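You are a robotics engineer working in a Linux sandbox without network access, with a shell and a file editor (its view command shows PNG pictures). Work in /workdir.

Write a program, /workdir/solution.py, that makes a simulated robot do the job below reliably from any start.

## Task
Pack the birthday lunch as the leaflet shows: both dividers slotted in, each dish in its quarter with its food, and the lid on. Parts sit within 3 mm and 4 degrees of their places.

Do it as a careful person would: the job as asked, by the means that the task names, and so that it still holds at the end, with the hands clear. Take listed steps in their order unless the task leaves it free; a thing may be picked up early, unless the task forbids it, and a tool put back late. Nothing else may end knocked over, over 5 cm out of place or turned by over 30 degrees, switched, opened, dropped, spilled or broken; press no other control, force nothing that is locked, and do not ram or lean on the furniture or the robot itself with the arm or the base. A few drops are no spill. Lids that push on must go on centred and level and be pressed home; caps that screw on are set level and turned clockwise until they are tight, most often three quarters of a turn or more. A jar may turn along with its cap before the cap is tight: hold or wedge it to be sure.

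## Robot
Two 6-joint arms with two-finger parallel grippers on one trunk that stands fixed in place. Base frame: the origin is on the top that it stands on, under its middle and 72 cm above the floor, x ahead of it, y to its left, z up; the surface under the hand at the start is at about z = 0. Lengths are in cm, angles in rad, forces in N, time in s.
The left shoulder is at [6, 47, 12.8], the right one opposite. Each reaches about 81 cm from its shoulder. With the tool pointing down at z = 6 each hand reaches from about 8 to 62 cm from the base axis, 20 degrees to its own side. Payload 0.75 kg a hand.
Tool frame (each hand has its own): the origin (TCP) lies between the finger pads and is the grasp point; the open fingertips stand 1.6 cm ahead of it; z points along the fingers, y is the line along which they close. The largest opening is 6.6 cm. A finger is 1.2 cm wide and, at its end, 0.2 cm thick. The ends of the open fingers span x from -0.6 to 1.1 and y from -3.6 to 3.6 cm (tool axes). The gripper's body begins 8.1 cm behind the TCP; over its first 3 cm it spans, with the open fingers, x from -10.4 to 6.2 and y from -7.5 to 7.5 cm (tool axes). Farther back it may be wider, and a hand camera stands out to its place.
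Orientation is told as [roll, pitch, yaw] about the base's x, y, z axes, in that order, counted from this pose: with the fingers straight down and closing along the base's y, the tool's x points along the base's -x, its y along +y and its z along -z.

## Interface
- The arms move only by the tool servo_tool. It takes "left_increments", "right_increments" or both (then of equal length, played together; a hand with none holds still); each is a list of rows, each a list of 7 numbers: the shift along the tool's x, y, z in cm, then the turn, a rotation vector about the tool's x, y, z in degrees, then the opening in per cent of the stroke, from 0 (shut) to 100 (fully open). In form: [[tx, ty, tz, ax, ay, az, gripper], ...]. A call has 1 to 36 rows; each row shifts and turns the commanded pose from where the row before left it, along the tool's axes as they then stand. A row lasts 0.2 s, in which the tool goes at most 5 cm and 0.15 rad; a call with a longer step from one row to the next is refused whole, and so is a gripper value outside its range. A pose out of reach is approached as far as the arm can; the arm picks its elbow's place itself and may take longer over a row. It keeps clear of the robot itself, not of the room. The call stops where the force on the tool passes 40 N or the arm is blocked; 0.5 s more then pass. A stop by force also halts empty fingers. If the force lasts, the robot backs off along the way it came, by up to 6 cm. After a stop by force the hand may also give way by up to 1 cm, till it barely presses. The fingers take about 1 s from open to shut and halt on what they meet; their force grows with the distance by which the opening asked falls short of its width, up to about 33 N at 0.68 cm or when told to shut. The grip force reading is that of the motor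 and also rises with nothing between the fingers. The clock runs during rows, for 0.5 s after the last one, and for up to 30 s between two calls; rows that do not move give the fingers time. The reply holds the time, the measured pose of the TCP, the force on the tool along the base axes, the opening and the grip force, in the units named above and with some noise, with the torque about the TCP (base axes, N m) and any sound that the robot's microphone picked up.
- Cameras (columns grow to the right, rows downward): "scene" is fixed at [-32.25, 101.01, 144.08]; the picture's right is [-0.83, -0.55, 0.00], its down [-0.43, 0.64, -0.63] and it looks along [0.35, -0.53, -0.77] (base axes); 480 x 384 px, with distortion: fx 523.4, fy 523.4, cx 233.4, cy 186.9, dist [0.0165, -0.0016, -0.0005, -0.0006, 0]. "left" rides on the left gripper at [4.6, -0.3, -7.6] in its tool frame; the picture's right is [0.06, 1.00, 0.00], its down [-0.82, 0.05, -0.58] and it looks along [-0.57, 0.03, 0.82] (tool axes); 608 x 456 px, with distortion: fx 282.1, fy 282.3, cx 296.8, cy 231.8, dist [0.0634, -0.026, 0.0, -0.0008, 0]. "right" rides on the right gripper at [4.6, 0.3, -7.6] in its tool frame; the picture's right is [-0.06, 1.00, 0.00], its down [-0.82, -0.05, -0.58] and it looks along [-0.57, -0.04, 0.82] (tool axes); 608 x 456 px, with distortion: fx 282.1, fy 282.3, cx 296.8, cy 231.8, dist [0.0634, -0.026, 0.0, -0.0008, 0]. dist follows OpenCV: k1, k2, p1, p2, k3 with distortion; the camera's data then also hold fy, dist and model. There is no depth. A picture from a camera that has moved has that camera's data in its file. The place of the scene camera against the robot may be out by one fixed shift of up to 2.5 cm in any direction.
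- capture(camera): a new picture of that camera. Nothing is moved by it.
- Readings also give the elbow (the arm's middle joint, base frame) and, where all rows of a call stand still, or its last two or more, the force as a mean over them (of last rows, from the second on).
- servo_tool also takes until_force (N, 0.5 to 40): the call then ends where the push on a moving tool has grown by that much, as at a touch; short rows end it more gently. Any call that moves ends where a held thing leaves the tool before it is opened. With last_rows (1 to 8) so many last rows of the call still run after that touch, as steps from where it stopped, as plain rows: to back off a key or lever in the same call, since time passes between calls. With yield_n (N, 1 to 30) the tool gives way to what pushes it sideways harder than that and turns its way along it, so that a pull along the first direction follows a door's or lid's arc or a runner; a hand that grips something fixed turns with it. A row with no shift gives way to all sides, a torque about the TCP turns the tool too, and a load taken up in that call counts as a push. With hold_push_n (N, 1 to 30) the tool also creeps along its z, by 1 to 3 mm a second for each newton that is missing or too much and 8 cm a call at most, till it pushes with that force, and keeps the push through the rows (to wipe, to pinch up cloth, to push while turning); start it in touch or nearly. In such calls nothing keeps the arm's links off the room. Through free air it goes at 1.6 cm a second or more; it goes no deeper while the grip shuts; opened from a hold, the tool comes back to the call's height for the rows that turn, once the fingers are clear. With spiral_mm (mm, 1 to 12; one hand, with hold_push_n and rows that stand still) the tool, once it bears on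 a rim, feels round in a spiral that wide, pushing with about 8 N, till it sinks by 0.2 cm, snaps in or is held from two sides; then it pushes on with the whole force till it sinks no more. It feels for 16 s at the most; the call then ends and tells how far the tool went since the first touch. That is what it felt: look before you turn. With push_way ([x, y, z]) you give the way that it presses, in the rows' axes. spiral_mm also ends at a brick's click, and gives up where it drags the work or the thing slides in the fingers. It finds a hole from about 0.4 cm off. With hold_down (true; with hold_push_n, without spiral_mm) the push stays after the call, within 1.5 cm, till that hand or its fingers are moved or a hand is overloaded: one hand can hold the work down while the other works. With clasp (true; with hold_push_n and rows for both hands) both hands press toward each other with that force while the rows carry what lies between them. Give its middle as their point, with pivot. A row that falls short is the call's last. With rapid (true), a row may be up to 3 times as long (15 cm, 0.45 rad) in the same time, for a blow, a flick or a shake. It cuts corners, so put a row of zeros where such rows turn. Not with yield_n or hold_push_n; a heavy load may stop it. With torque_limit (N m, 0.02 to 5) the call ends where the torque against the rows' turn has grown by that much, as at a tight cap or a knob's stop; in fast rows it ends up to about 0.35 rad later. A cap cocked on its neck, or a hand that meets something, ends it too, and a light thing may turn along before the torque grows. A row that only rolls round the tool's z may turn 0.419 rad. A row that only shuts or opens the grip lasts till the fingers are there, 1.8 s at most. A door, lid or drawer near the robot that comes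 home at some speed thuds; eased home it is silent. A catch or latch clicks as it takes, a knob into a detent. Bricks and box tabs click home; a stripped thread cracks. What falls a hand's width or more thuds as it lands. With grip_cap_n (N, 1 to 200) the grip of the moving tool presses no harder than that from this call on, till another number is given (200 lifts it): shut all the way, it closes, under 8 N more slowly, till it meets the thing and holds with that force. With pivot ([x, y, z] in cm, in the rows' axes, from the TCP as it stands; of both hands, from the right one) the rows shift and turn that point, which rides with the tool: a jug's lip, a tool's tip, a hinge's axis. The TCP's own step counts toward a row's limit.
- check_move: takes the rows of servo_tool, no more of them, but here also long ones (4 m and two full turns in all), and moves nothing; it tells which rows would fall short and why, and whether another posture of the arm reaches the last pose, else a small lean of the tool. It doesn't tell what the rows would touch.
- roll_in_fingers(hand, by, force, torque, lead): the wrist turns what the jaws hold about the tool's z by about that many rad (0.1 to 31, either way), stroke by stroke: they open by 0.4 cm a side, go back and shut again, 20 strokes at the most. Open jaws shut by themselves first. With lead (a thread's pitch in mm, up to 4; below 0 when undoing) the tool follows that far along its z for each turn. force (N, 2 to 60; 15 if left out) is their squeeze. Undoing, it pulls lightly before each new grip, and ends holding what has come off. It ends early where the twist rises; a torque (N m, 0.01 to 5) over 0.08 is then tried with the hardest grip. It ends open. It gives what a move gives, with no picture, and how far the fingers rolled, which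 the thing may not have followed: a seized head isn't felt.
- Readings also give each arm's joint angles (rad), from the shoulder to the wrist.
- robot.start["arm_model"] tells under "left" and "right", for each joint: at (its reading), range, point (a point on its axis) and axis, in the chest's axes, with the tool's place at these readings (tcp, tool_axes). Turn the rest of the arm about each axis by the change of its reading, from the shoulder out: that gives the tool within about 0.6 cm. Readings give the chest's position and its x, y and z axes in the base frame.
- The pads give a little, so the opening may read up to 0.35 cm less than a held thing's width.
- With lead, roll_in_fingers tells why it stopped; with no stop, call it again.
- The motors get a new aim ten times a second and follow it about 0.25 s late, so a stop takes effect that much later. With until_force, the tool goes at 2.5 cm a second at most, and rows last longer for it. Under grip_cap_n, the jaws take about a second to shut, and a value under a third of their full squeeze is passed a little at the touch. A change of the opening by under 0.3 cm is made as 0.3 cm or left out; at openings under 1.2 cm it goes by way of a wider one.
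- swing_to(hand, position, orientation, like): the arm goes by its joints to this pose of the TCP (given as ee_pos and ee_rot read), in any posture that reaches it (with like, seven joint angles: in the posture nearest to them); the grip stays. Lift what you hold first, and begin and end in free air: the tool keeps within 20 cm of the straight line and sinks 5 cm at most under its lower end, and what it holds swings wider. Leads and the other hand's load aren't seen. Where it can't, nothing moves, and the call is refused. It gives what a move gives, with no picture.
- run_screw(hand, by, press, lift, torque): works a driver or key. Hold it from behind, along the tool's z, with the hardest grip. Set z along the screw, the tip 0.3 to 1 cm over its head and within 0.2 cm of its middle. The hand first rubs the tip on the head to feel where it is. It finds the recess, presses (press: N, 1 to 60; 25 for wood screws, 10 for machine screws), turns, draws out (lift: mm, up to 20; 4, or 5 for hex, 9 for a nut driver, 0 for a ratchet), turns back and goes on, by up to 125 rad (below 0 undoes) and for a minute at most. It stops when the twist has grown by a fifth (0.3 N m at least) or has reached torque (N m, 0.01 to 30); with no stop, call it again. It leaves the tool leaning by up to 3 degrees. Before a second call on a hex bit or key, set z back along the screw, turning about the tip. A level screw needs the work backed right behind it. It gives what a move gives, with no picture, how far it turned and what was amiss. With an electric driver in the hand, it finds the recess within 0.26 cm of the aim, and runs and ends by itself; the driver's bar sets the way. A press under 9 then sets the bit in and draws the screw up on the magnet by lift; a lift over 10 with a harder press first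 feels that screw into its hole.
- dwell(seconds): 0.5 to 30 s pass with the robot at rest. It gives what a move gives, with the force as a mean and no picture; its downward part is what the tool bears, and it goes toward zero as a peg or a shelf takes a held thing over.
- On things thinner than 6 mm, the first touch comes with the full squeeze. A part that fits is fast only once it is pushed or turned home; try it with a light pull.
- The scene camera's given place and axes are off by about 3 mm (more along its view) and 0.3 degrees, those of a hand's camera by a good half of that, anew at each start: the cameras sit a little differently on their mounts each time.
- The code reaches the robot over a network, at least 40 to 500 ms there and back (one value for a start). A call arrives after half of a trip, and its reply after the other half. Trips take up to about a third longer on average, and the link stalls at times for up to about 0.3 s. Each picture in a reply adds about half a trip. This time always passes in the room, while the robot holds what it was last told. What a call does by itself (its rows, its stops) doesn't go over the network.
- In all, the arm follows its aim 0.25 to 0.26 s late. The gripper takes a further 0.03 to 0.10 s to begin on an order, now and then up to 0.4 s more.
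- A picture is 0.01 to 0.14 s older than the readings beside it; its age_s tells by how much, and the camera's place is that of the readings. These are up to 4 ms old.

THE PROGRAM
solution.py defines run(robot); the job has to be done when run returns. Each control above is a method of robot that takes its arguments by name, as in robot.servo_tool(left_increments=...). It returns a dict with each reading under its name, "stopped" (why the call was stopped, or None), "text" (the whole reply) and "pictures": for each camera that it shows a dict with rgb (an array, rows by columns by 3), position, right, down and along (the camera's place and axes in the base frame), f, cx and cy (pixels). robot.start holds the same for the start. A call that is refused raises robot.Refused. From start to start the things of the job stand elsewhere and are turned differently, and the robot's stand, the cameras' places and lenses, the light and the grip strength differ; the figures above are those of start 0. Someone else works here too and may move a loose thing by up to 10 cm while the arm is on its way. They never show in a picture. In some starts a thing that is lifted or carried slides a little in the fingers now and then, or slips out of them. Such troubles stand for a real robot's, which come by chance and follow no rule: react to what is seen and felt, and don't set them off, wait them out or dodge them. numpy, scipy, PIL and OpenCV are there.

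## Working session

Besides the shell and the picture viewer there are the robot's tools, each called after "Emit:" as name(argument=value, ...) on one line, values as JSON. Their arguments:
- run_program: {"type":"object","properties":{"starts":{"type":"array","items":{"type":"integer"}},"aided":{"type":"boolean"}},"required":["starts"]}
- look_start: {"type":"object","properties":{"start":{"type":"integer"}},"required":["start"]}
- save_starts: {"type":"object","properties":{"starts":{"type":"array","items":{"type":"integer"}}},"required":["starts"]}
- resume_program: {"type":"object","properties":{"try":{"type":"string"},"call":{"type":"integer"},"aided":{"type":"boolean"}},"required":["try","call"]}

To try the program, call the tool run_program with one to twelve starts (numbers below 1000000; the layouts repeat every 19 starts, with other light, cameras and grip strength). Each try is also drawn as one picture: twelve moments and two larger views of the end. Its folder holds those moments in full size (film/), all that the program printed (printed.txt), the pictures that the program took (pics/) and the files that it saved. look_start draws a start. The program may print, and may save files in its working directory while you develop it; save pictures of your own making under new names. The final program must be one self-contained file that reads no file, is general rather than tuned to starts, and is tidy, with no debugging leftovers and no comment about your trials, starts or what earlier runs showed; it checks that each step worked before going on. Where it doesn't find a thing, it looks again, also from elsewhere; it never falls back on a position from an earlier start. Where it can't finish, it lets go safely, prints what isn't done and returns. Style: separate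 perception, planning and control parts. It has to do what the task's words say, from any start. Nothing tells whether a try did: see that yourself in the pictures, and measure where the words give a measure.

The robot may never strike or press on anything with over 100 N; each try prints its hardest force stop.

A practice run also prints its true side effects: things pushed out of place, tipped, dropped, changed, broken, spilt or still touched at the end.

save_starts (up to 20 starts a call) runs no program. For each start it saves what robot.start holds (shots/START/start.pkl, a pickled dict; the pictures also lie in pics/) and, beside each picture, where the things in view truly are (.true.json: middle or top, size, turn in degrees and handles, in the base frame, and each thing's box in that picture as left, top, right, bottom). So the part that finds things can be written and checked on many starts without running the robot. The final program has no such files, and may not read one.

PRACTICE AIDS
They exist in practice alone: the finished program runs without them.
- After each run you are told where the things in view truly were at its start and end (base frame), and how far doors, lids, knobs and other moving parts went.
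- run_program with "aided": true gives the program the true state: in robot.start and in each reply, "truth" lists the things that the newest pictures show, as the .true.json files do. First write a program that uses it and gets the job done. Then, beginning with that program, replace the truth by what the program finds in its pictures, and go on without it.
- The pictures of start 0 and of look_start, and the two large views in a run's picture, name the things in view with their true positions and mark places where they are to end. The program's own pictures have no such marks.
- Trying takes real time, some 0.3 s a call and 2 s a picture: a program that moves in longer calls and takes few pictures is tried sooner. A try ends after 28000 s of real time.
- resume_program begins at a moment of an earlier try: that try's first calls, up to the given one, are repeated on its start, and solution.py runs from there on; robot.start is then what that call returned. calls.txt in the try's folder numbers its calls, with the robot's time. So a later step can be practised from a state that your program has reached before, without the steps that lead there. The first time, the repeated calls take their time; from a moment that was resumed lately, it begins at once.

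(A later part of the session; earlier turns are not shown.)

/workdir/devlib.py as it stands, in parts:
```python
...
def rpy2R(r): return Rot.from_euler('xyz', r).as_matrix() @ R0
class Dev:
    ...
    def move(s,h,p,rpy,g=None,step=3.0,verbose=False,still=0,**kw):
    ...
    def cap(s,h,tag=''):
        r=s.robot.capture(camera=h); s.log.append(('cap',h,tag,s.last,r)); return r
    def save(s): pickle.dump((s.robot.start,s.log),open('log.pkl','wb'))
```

View /workdir/tmp/m.png

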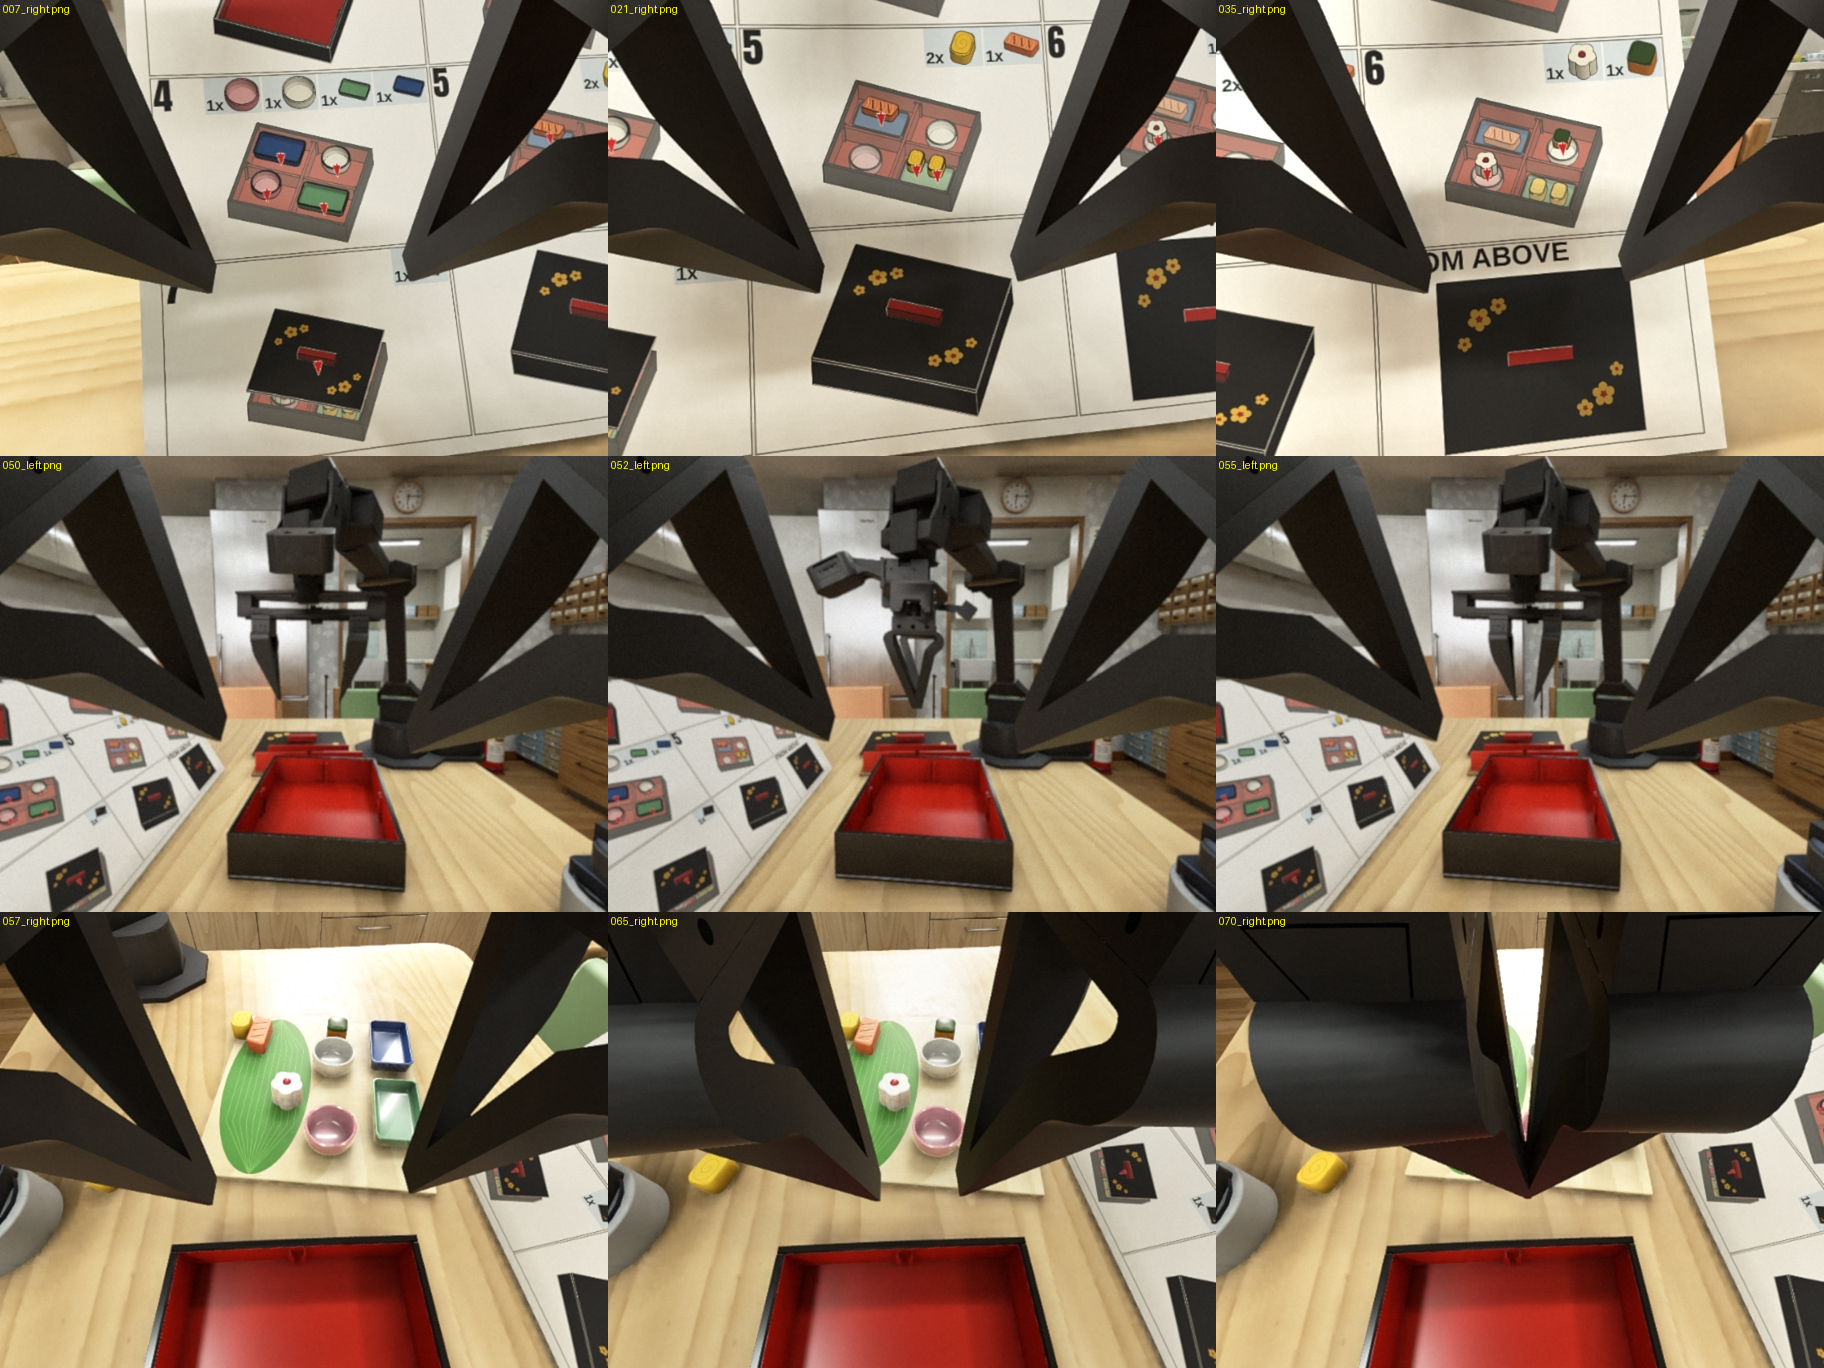

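```bash
cd /workdir; cat > sr.py <<'EOF'
import pickle,cv2,numpy as np
start,log=pickle.load(open('runs/003_start1/log.pkl','rb'))
caps=[l for l in log if l[0]=='cap']
S=6
for tag in ('p4','p5','p6'):
    pics=[l[4]['pictures']['right'] for l in caps if l[2]==tag]
    p=pics[0]; K=np.array([[p['f'],0,p['cx']],[0,p['fy'],p['cy']],[0,0,1]])
    und=[cv2.undistort(q['rgb'],K,np.array(q['dist']))[::-1,::-1].copy() for q in pics]
    ref=und[1]; x0,x1,y0,y1=205,400,60,250
    sift=cv2.SIFT_create(); up=lambda im:cv2.resize(cv2.cvtColor(im,cv2.COLOR_RGB2GRAY),None,fx=2,fy=2,interpolation=cv2.INTER_CUBIC)
    acc=0;n=0
    for q,u in zip(pics,und):
        g0=cv2.cvtColor(ref,cv2.COLOR_RGB2GRAY).astype(np.float32); g=cv2.cvtColor(u,cv2.COLOR_RGB2GRAY).astype(np.float32)
        t=g0[90:235,225:385]; m=cv2.matchTemplate(g,t,cv2.TM_CCOEFF_NORMED); _,_,_,loc=cv2.minMaxLoc(m)
        H=np.array([[1,0,loc[0]],[0,1,loc[1]],[0,0,1]],np.float32)
        cc,H=cv2.findTransformECC(t,g,H,cv2.MOTION_HOMOGRAPHY,(3,200,1e-7),None,3)
        xs,ys=np.meshgrid(np.arange((x1-x0)*S)/S+x0-225,np.arange((y1-y0)*S)/S+y0-90)
        P=np.stack([xs,ys,np.ones_like(xs)],-1)@H.T; U=607-P[...,0]/P[...,2];V=455-P[...,1]/P[...,2]
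        x=(U-K[0,2])/K[0,0];y=(V-K[1,2])/K[1,1];k1,k2,p1,p2,_=q['dist'];r2=x*x+y*y;f=1+k1*r2+k2*r2*r2
        U=(x*f+2*p1*x*y+p2*(r2+2*x*x))*K[0,0]+K[0,2];V=(y*f+p1*(r2+2*y*y)+2*p2*x*y)*K[1,1]+K[1,2]
        acc=acc+cv2.remap(q['rgb'].astype(np.float32),U.astype(np.float32),V.astype(np.float32),cv2.INTER_LANCZOS4);n+=1
        print(tag,cc)
    im=acc/n; im=im+1.2*(im-cv2.GaussianBlur(im,(0,0),4))
    cv2.imwrite(f'tmp/sr_{tag}.png',np.clip(im*1.15,0,255)[...,::-1].astype(np.uint8))
EOF
python3 sr.py >/dev/null
```

```text
(no output)
```

View /workdir/tmp/sr_p6.png

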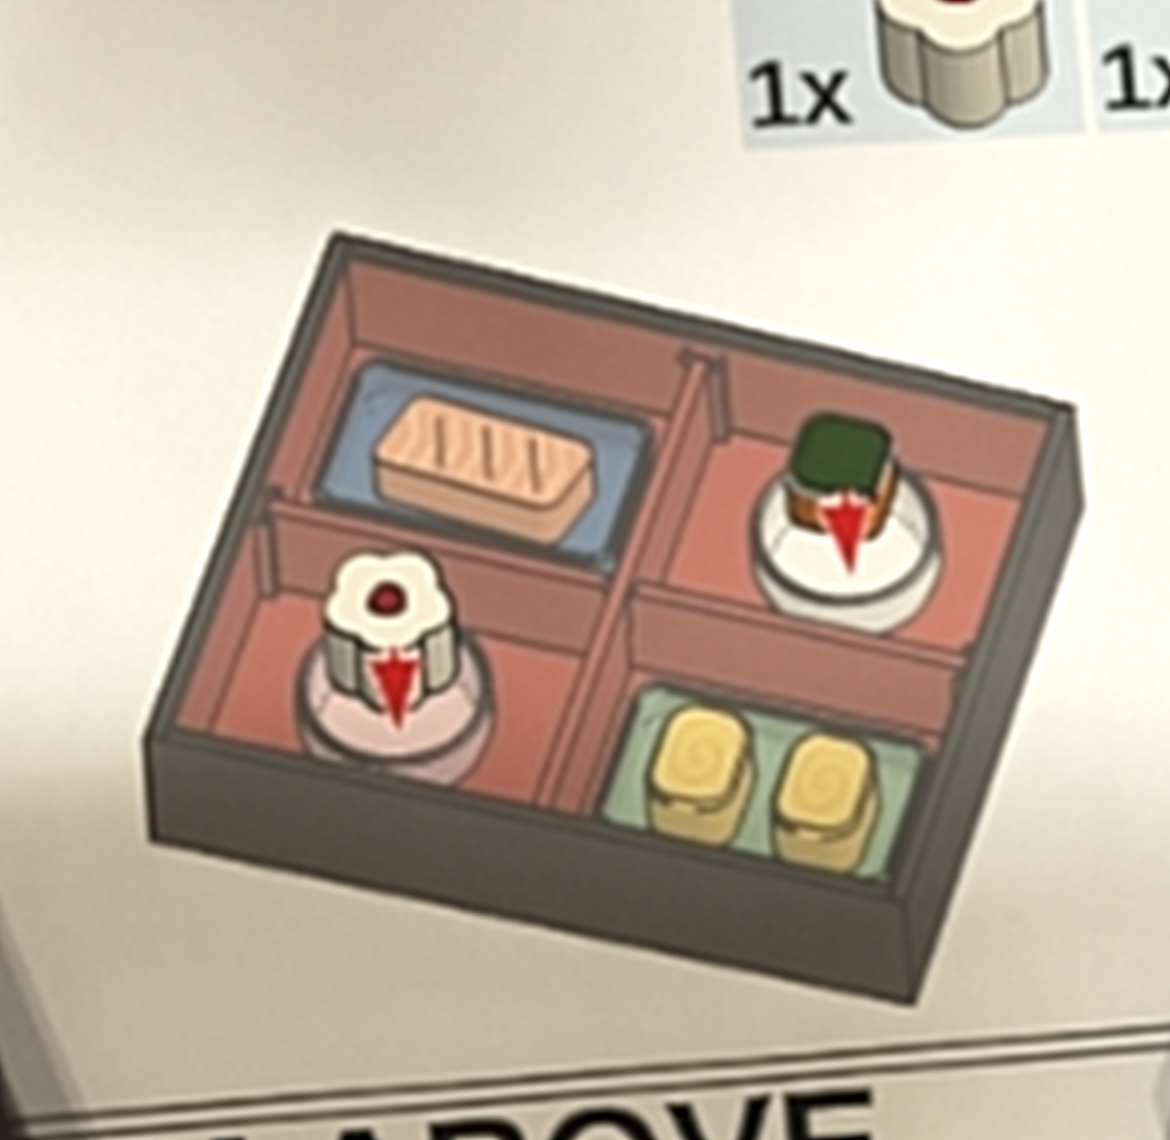

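View /workdir/tmp/sr_p5.png

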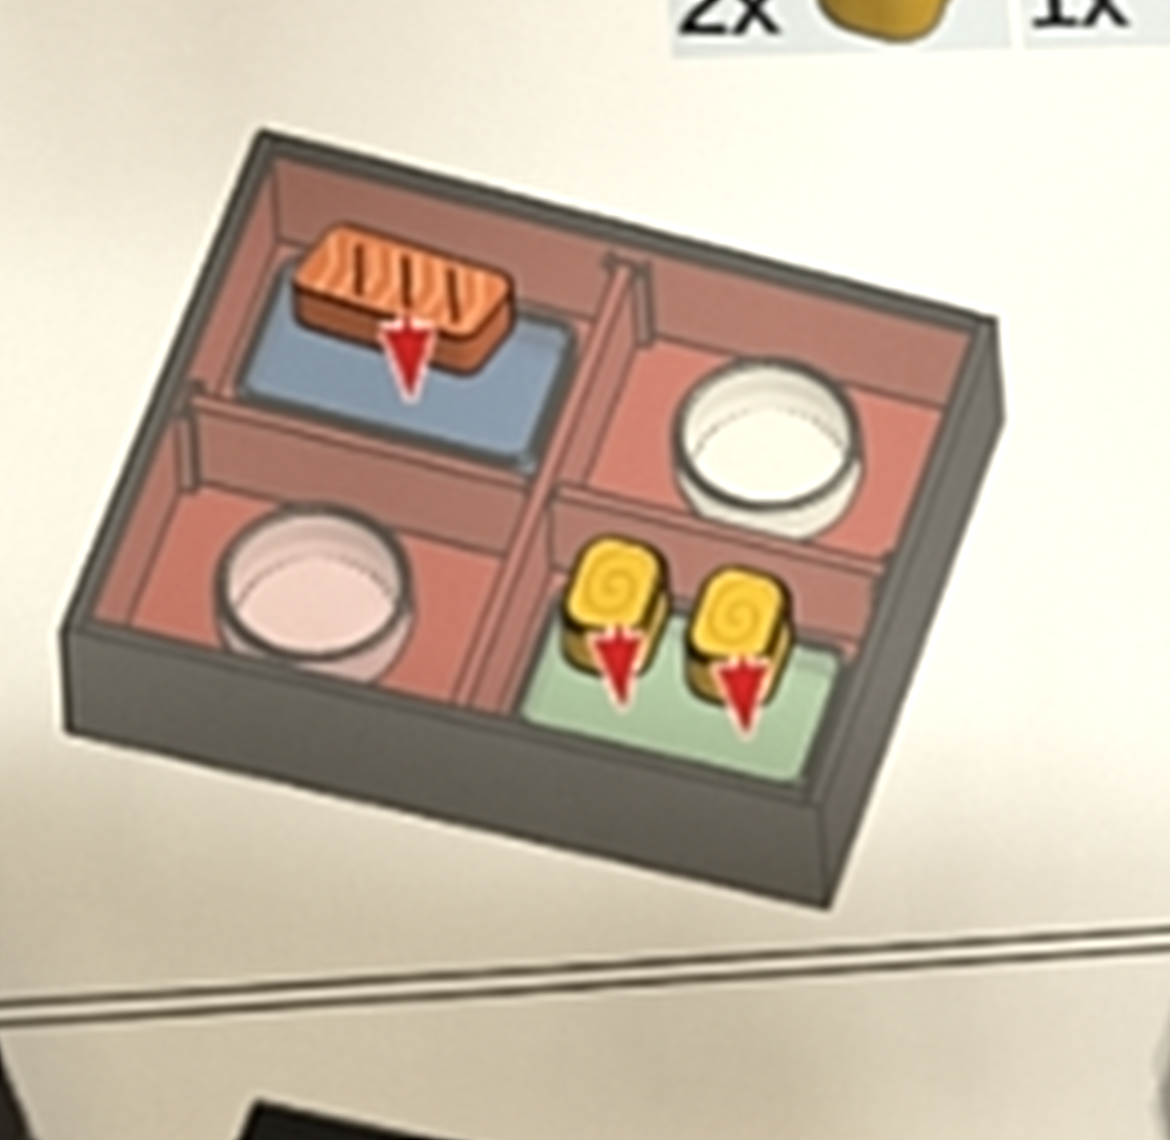

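```bash
cd /workdir; cat > leaf.py <<'EOF'
import cv2,numpy as np
from scipy.optimize import least_squares
from scipy.ndimage import map_coordinates
def rrect(a,b,r,z,c=(0,0),n=8):
    P=[]
    for k,(sx,sy) in enumerate(((1,1),(-1,1),(-1,-1),(1,-1))):
        for t in np.linspace(0,np.pi/2,n)+k*np.pi/2: P.append([c[0]+sx*(a-r)+r*np.cos(t),c[1]+sy*(b-r)+r*np.sin(t),z])
    return np.array(P)
X=np.array([[-12,9.8,5.5],[12,9.8,5.5],[12,-9.8,5.5],[-12,-9.8,5.5],[-12,-9.8,0],[12,-9.8,0],[12,9.8,0]])
U={'p6':[[338,235],[1072,410],[908,903],[146,740],[153,838],[913,1001],[1082,508]],
   'p5':[[263,132],[994,320],[823,806],[63,632],[68,729],[827,905],[1002,418]]}
def proj(P,X):
    q=np.c_[X,np.ones(len(X))]@np.r_[P,1].reshape(3,4).T; return q[:,:2]/q[:,2:]
def back(P,u,z):
    M=np.r_[P,1].reshape(3,4); H=np.c_[M[:,0],M[:,1],M[:,2]*z+M[:,3]]; q=np.linalg.solve(H,[u[0],u[1],1]); return (q[:2]/q[2]).round(2)
for tag in U:
    im=cv2.imread(f'tmp/sr_{tag}.png'); u=np.array(U[tag],float)
    s=least_squares(lambda P:(proj(P,X)-u).ravel(),np.array([30,8,0,600,7,-25,-18,650,0,0,0.]),x_scale='jac'); P=s.x
    print(tag,np.abs(s.fun).max())
    if tag=='p6':
        for n,uu,z in (('salmon mid',(487,453),2.7),('om1',(701,752),3.1),('om2',(826,782),3.1),('white rim',(846,532),3.3),('pink rim',(395,690),3.3),('cross',(622,590),4.5),('longL',(275,512),4.5),('shortfar',(700,360),4.5),('floor corner',(355,344),0.5),('inner',(347,255),5.5)): print(n,back(P,uu,z))
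    else:
        for n,uu,z in (('white rim',(767,434),3.3),('pink rim',(315,580),3.3)): print(n,back(P,uu,z))
    qx,qy=5.8,4.7
    shapes=[rrect(4.8,2.9,.6,2.5,(-qx,qy)),rrect(4.8,2.9,.6,2.5,(qx,-qy)),rrect(2.8,2.8,2.8,3.3,(qx,qy)),rrect(2.8,2.8,2.8,3.3,(-qx,-qy)),rrect(11.35,.25,0,4.5),rrect(.25,9.15,0,4.5),rrect(12,9.8,0,5.5),rrect(11.4,9.2,0,5.5)]
    if tag=='p6': shapes+=[rrect(3.25,1.55,.6,2.7,(-qx,qy)),rrect(1.4,1.9,.9,3.1,(qx-2,-qy)),rrect(1.4,1.9,.9,3.1,(qx+2,-qy))]
    for S in shapes: cv2.polylines(im,[(proj(P,S)*16).astype(np.int32)],True,(255,0,0),1,cv2.LINE_AA,4)
    cv2.imwrite(f'tmp/ov_{tag}.png',cv2.resize(im[200:1020,120:1110],None,fx=1.4,fy=1.4,interpolation=cv2.INTER_CUBIC) if tag=='p6' else im)
EOF
python3 leaf.py
```

```text
p6 1.6009057263729574
salmon mid [-5.92  4.92]
om1 [ 3.7  -4.44]
om2 [ 7.76 -4.52]
white rim [5.79 4.69]
pink rim [-5.91 -4.77]
cross [-0.05 -0.09]
longL [-11.01  -0.12]
shortfar [-0.19  9.03]
floor corner [-11.48   9.18]
inner [-11.51   9.16]
p5 2.255253946229004
white rim [5.76 4.81]
pink rim [-5.93 -4.53]
```

View /workdir/tmp/ov_p6.png

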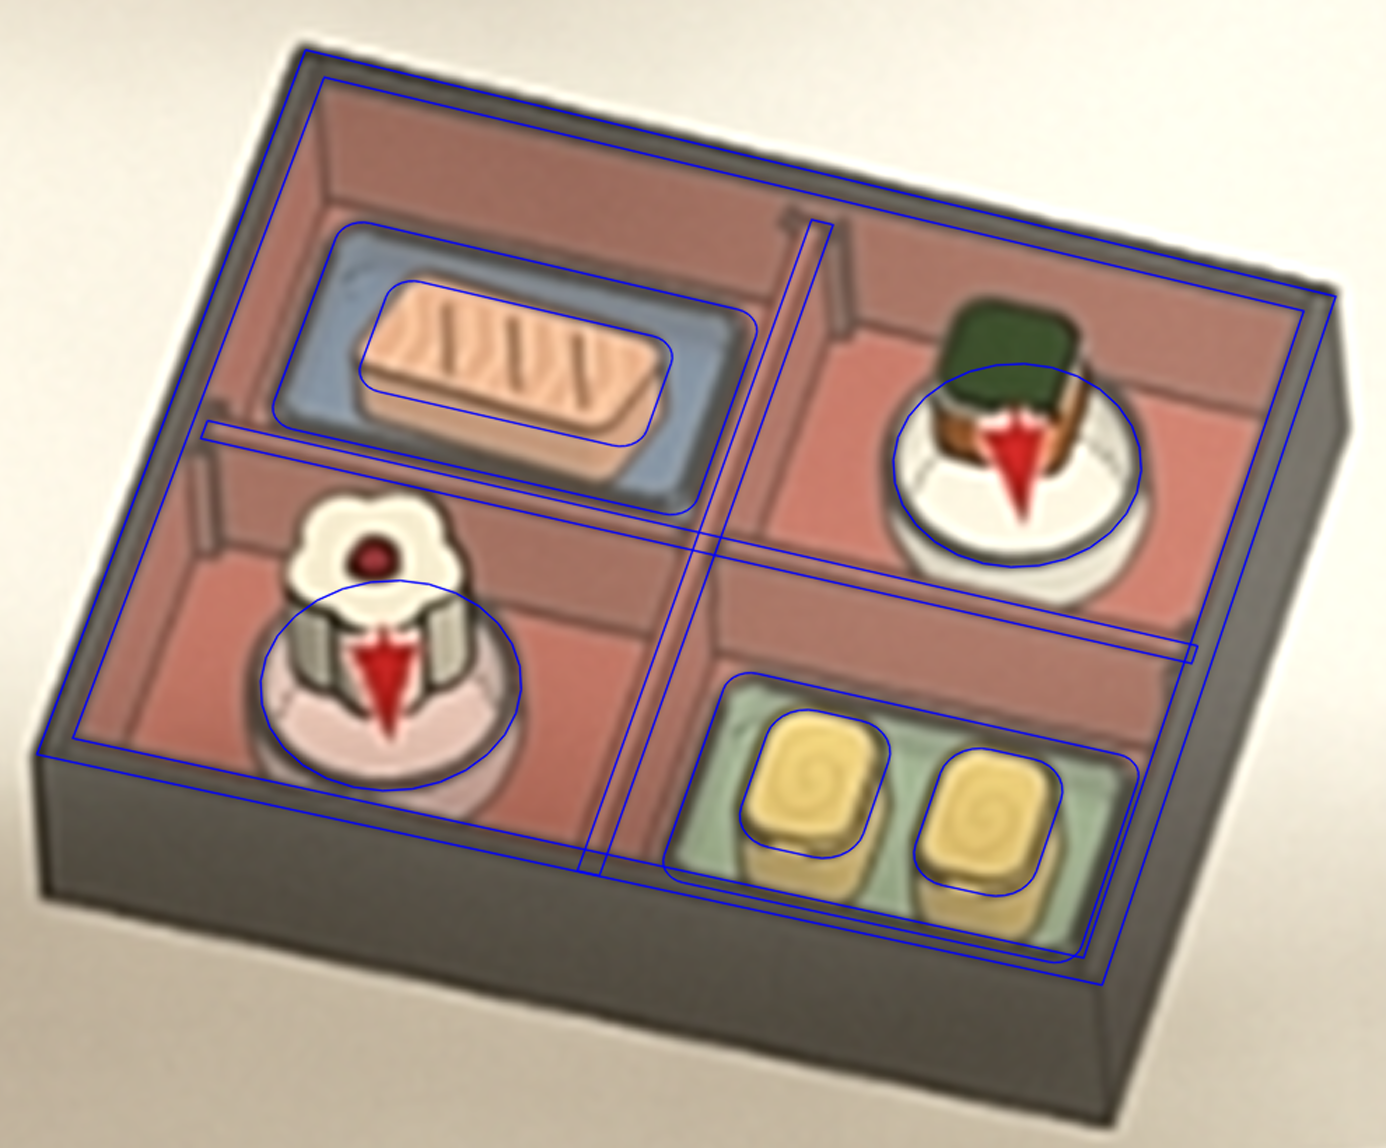

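```bash
cd /workdir; cat > e2.py <<'EOF'
def run(robot):
    d=Dev(robot); C=np.array(d.truth['lacquer lunch case']['centre']); rng=np.random.default_rng(1)
    d.move('left',[25,35,25],[0,0,0]); d.move('right',[25,-35,25],[0,0,0])
    for h,sg in (('left',1),('right',-1)):
        for k in range(22):
            yaw=rng.choice([0,-sg*45,-sg*90,-sg*20])+rng.uniform(-10,10); pitch=rng.uniform(0,25)
            R=Rot.from_euler('z',yaw,degrees=True).as_matrix()@rpy2R(np.radians([rng.uniform(-10,10),pitch,0]))
            z=rng.uniform(11,22)
            aim=np.array([C[0],C[1],5.5])+np.r_[rng.uniform(-2,2,2),0]
            ray=R@np.array([-0.35,0,0.94]); cam=aim-ray*(z+7.6-5.5)/-ray[2]
            p=cam-R@np.array([4.6,0,-7.6]); p[2]=max(p[2],10)
            sh=np.array([6,47*sg]); w=(p-20*R[:,2])[:2]-sh; ex=np.linalg.norm(w)-56
            if ex>0: p[:2]-=w/np.linalg.norm(w)*ex
            d.move(h,p,R,still=2); d.cap(h,'case')
            if k%4==0:
                for dv in ([0,0.8,0],[0,-0.8,0.8],[0,0,-0.8]):
                    d.move(h,p+dv,R,still=1); d.cap(h,'case')
        d.move(h,[25,35*sg,25],[0,0,0])
    d.save()
EOF
cat devlib.py e2.py > solution.py
```

```text
(no output)
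```

Emit:
run_program(starts=[5,11,16], aided=true)

```text
start 5: the program ran to its end; ended at 164 s after 164 calls; force stops 0; side effects: none; picture: runs/004_start5/film.png
truly, at the start (base frame, cm): lacquer lunch case middle [28.0, -5.0, 2.8], turned -90.0 degrees; long divider middle [28.3, -24.8, 2.8], turned 1.0 degrees; short divider middle [28.3, -29.2, 2.8], turned 1.0 degrees; blue oblong dish middle [44.2, 30.3, 1.8], turned -102.0 degrees; green oblong dish middle [41.6, 18.1, 1.8], turned -102.0 degrees; white round dish middle [35.4, 28.1, 2.2], turned -102.0 degrees; pink round dish middle [32.8, 15.8, 2.2], turned -102.0 degrees; grilled salmon piece middle [25.3, 39.0, 1.8], turned -178.0 degrees; omelette slice middle [16.4, 36.3, 1.2], turned 128.0 degrees; omelette slice middle [15.3, 19.2, 1.2], turned -83.0 degrees; simmered pumpkin piece middle [32.0, 36.5, 2.3], turned -102.0 degrees; moulded rice middle [28.5, 22.6, 2.4], turned -102.0 degrees; lacquer lid middle [30.5, -43.5, 1.5], turned 0.0 degrees; cypress serving board middle [33.0, 24.5, 0.4], turned -102.0 degrees; birthday lunch leaflet middle [55.9, -5.3, 13.3], turned -91.0 degrees; divider stand middle [28.3, -27.0, 1.0], turned 1.0 degrees
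truly, at the end (base frame, cm): lacquer lunch case middle [28.0, -5.0, 2.8], turned -90.0 degrees; long divider middle [28.3, -24.8, 2.8], turned 1.0 degrees; short divider middle [28.3, -29.2, 2.8], turned 1.0 degrees; blue oblong dish middle [44.2, 30.3, 1.8], turned -102.0 degrees; green oblong dish middle [41.6, 18.1, 1.8], turned -102.0 degrees; white round dish middle [35.4, 28.1, 2.2], turned -102.0 degrees; pink round dish middle [32.8, 15.8, 2.2], turned -102.0 degrees; grilled salmon piece middle [25.3, 39.0, 1.8], turned -178.0 degrees; omelette slice middle [16.4, 36.3, 1.2], turned 128.0 degrees; omelette slice middle [15.3, 19.2, 1.2], turned -83.0 degrees; simmered pumpkin piece middle [32.0, 36.5, 2.3], turned -102.0 degrees; moulded rice middle [28.5, 22.6, 2.4], turned -102.0 degrees; lacquer lid middle [30.5, -43.5, 1.5], turned 0.0 degrees; cypress serving board middle [33.0, 24.5, 0.4], turned -102.0 degrees; divider stand middle [28.3, -27.0, 1.0], turned 1.0 degrees

start 11: the program ran to its end; ended at 213 s after 164 calls; force stops 0; side effects: none; picture: runs/004_start11/film.png
truly, at the start (base frame, cm): lacquer lunch case middle [27.5, 4.3, 2.8], turned -91.0 degrees; long divider middle [29.5, -15.0, 2.8], turned 0.0 degrees; short divider middle [29.5, -19.4, 2.8], turned 0.0 degrees; blue oblong dish middle [44.2, 40.3, 1.8], turned -102.0 degrees; green oblong dish middle [41.6, 28.1, 1.8], turned -102.0 degrees; white round dish middle [35.4, 38.1, 2.2], turned -102.0 degrees; pink round dish middle [32.8, 25.8, 2.2], turned -102.0 degrees; grilled salmon piece middle [25.5, 44.8, 1.8], turned -102.0 degrees; omelette slice middle [23.6, 36.0, 2.0], turned -102.0 degrees; omelette slice middle [14.6,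 31.7, 1.2], turned -119.0 degrees; simmered pumpkin piece middle [32.0, 46.5, 2.3], turned -102.0 degrees; moulded rice middle [28.5, 32.6, 2.4], turned -102.0 degrees; lacquer lid middle [30.5, -33.5, 1.5], turned 0.0 degrees; birthday lunch leaflet middle [56.4, 3.5, 13.3], turned -91.0 degrees; divider stand middle [29.5, -17.2, 1.0], turned 0.0 degrees; cypress serving board middle [33.0, 34.5, 0.4], turned -102.0 degrees
truly, at the end (base frame, cm): lacquer lunch case middle [27.5, 4.3, 2.8], turned -91.0 degrees; long divider middle [29.5, -15.0, 2.8], turned 0.0 degrees; short divider middle [29.5, -19.4, 2.8], turned 0.0 degrees; blue oblong dish middle [44.2, 40.3, 1.8], turned -102.0 degrees; green oblong dish middle [41.6, 28.1, 1.8], turned -102.0 degrees; white round dish middle [35.4, 38.1, 2.2], turned -102.0 degrees; pink round dish middle [32.8, 25.8, 2.2], turned -102.0 degrees; grilled salmon piece middle [25.5, 44.8, 1.8], turned -102.0 degrees; omelette slice middle [23.6, 36.0, 2.0], turned -102.0 degrees; simmered pumpkin piece middle [32.0, 46.5, 2.3], turned -102.0 degrees; moulded rice middle [28.5, 32.6, 2.4], turned -102.0 degrees; lacquer lid middle [30.5, -33.5, 1.5], turned 0.0 degrees; cypress serving board middle [33.0, 34.5, 0.4], turned -102.0 degrees; divider stand middle [29.5, -17.2, 1.0], turned 0.0 degrees

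start 16: the program ran to its end; ended at 160 s after 164 calls; force stops 0; side effects: none; picture: runs/004_start16/film.png
truly, at the start (base frame, cm): lacquer lunch case middle [28.0, -5.0, 2.8], turned -90.0 degrees; long divider middle [29.5, -25.0, 2.8], turned 0.0 degrees; short divider middle [29.5, -29.4, 2.8], turned 0.0 degrees; blue oblong dish middle [44.2, 30.3, 1.8], turned -102.0 degrees; green oblong dish middle [41.6, 18.1, 1.8], turned -102.0 degrees; white round dish middle [35.4, 28.1, 2.2], turned -102.0 degrees; pink round dish middle [32.8, 15.8, 2.2], turned -102.0 degrees; grilled salmon piece middle [25.5, 34.8, 1.8], turned -102.0 degrees; omelette slice middle [23.6, 26.0, 2.0], turned -102.0 degrees; omelette slice middle [9.7, 21.0, 1.2], turned 135.0 degrees; simmered pumpkin piece middle [32.0, 36.5, 2.3], turned -102.0 degrees; moulded rice middle [21.6, 20.0, 2.4], turned 100.0 degrees; lacquer lid middle [30.5, -43.5, 1.5], turned 0.0 degrees; divider stand middle [29.5, -27.2, 1.0], turned 0.0 degrees; birthday lunch leaflet middle [55.5, -5.0, 13.3], turned -90.0 degrees; cypress serving board middle [33.0, 24.5, 0.4], turned -102.0 degrees
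truly, at the end (base frame, cm): lacquer lunch case middle [28.0, -4.8, 2.8], turned -90.0 degrees; long divider middle [29.5, -25.0, 2.8], turned 0.0 degrees; short divider middle [29.5, -29.4, 2.8], turned 0.0 degrees; green oblong dish middle [41.6, 18.1, 1.8], turned -102.0 degrees; white round dish middle [35.4, 28.1, 2.2], turned -102.0 degrees; pink round dish middle [32.8, 15.8, 2.2], turned -102.0 degrees; grilled salmon piece middle [25.5, 34.8, 1.8], turned -102.0 degrees; omelette slice middle [23.6, 26.0, 2.0], turned -102.0 degrees; omelette slice middle [9.7, 21.0, 1.2], turned 135.0 degrees; simmered pumpkin piece middle [32.0, 36.5, 2.3], turned -102.0 degrees; moulded rice middle [21.6, 20.0, 2.4], turned 100.0 degrees; lacquer lid middle [30.5, -43.5, 1.5], turned 0.0 degrees; cypress serving board middle [33.0, 24.5, 0.4], turned -102.0 degrees; divider stand middle [29.5, -27.2, 1.0], turned 0.0 degrees
```

```bash
cd /workdir; ls runs; du -sh runs; df -h . | tail -1
```

```text
002_start0
003_start1
004_start11
004_start16
004_start5
371M	runs
/dev/vda        252G  1.8G   80G   3% /
```

```bash
cd /workdir; python3 - <<'EOF'
import pickle,cv2,numpy as np
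ims=[]
for s,ks in ((5,(0,9,50)),(11,(12,20,60)),(16,(5,30,70))):
    start,log=pickle.load(open(f'runs/004_start{s}/log.pkl','rb'))
    caps=[l for l in log if l[0]=='cap']
    for k in ks: ims.append(caps[k][4]['pictures'][caps[k][1]]['rgb'][::-1,::-1,::-1])
    if s==16:
        prev=None
        for i,c in enumerate(caps):
            t=[t for t in c[4]['truth'] if 'case' in t['name']][0]['centre']
            if t!=prev: print(i,c[1],t,c[3][c[1]+'_ee_pos'],c[3]['time']); prev=t
cv2.imwrite('tmp/m.png',np.vstack([np.hstack(ims[i:i+3]) for i in (0,3,6)]))
EOF
```

```text
0 left [28.0, -5.0, 2.8] [25.59, -2.33, 14.19] 7.8
40 right [28.0, -4.8, 2.8] [28.96, -3.91, 18.39] 83.6
```

View /workdir/tmp/m.png

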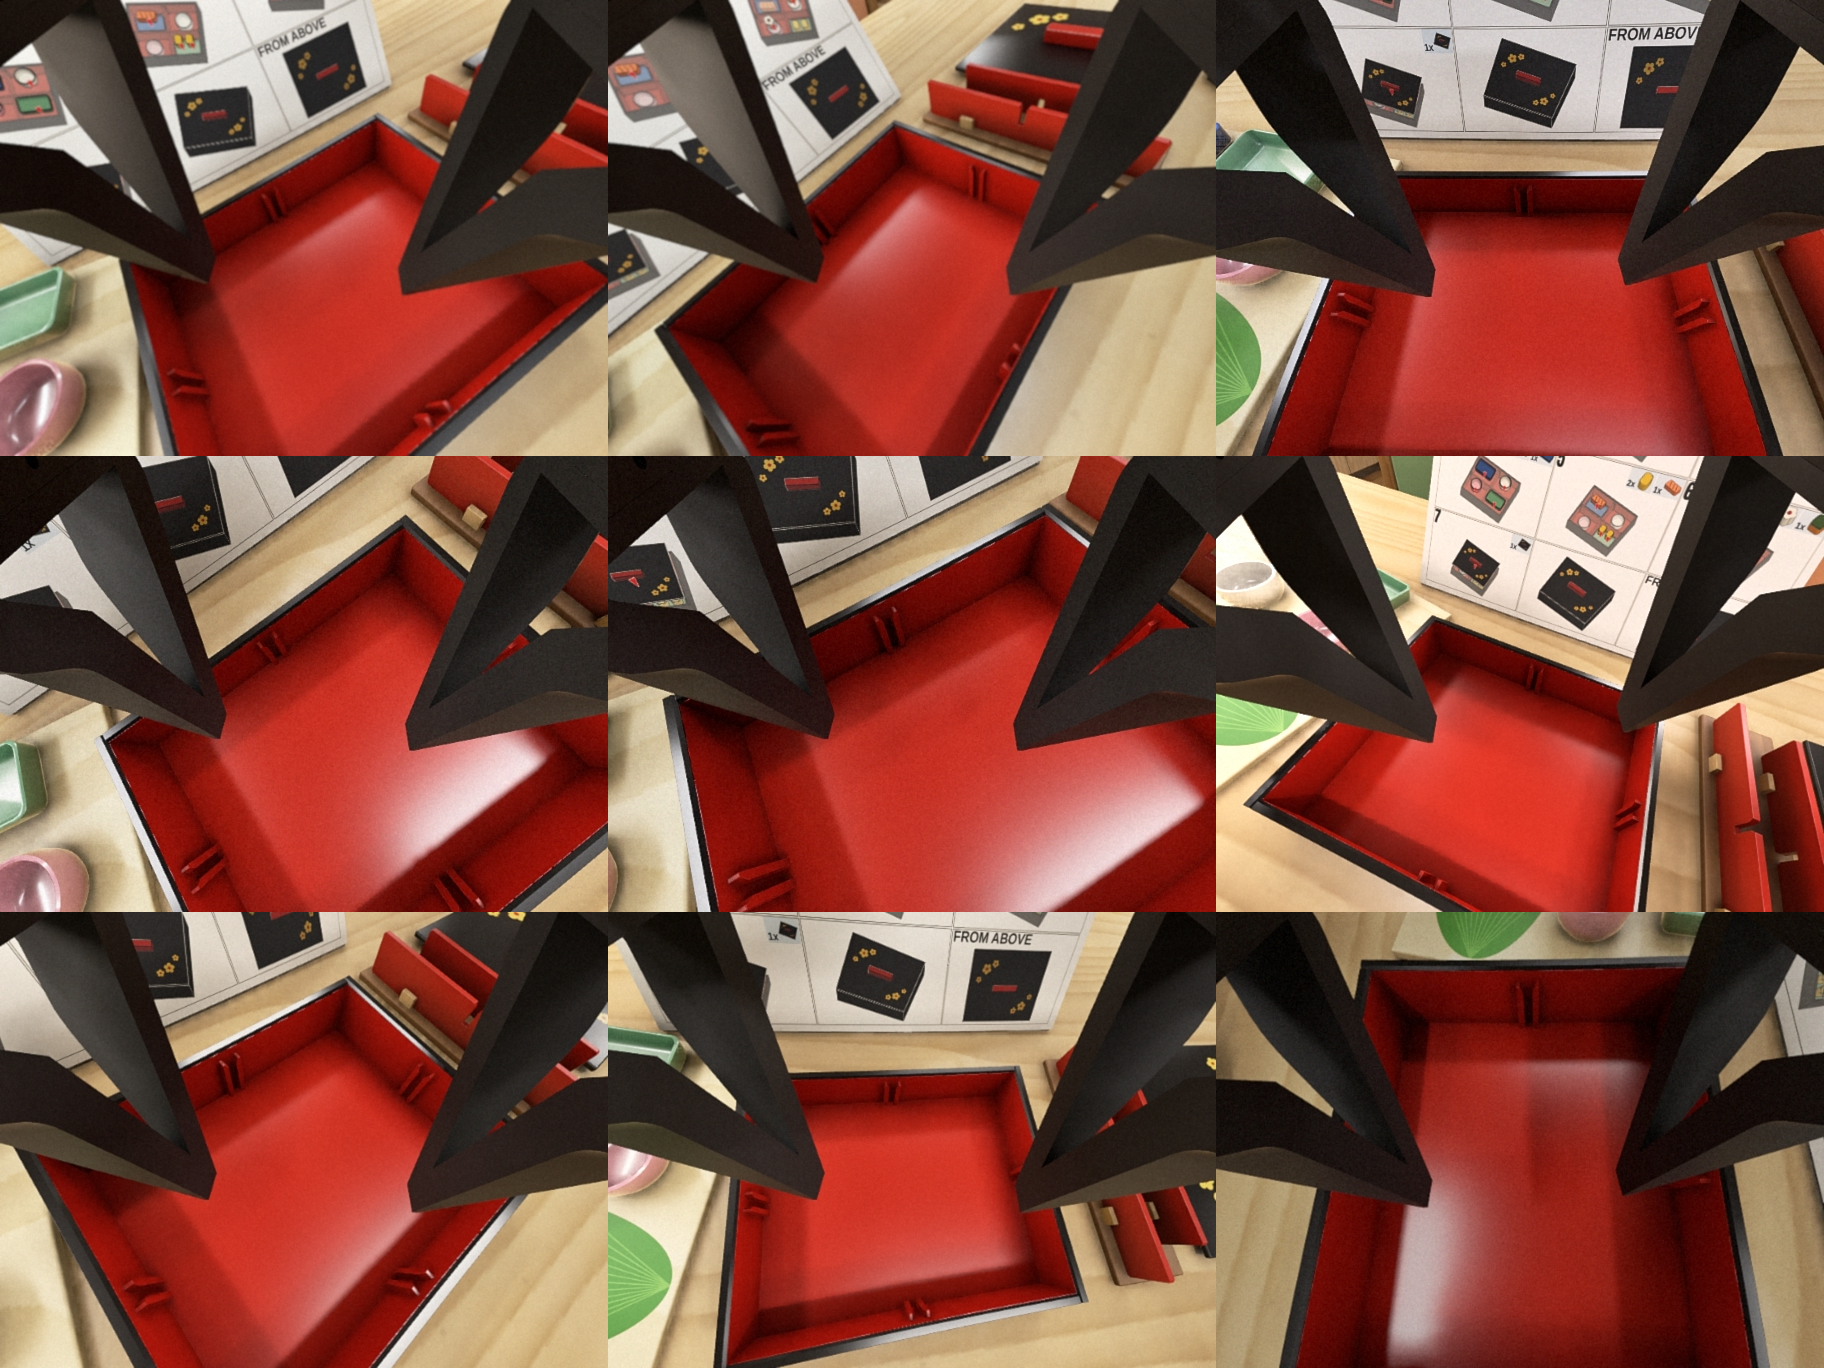

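```bash
cd /workdir; python3 - <<'EOF'
import pickle,cv2,numpy as np
start,log=pickle.load(open('runs/003_start1/log.pkl','rb'))
caps={l[2]:l for l in log if l[0]=='cap'}
out=[]
for t in ('open100','open60','open20'):
    l=caps[t]; print(t,l[3]['right_grip_width'])
    im=l[4]['pictures']['right']['rgb'][150:456,300:608][...,::-1]
    im=(255*(im/255.)**0.5).astype(np.uint8); im=cv2.resize(im,None,fx=2,fy=2,interpolation=cv2.INTER_CUBIC)
    out.append(im)
out2=[]
for t,(x0,y0) in (('grip_y',(215,180)),('grip_x',(220,180)),('grip_y30',(215,180))):
    l=caps[t]; im=l[4]['pictures']['left']['rgb'][y0:y0+204,x0:x0+205][...,::-1]
    im=(255*(im/255.)**0.7).astype(np.uint8); out2.append(cv2.resize(im,(616,612),interpolation=cv2.INTER_CUBIC))
cv2.imwrite('tmp/m.png',np.vstack([np.hstack(out),np.hstack(out2)]))
print([ (t,caps[t][3]['right_grip_width']) for t in caps if 'open' in t])
EOF
```

```text
open100 6.56
open60 3.97
open20 1.28
[('open100', 6.56), ('open80', 5.28), ('open60', 3.97), ('open40', 2.66), ('open20', 1.28), ('open0', 0.0)]
```

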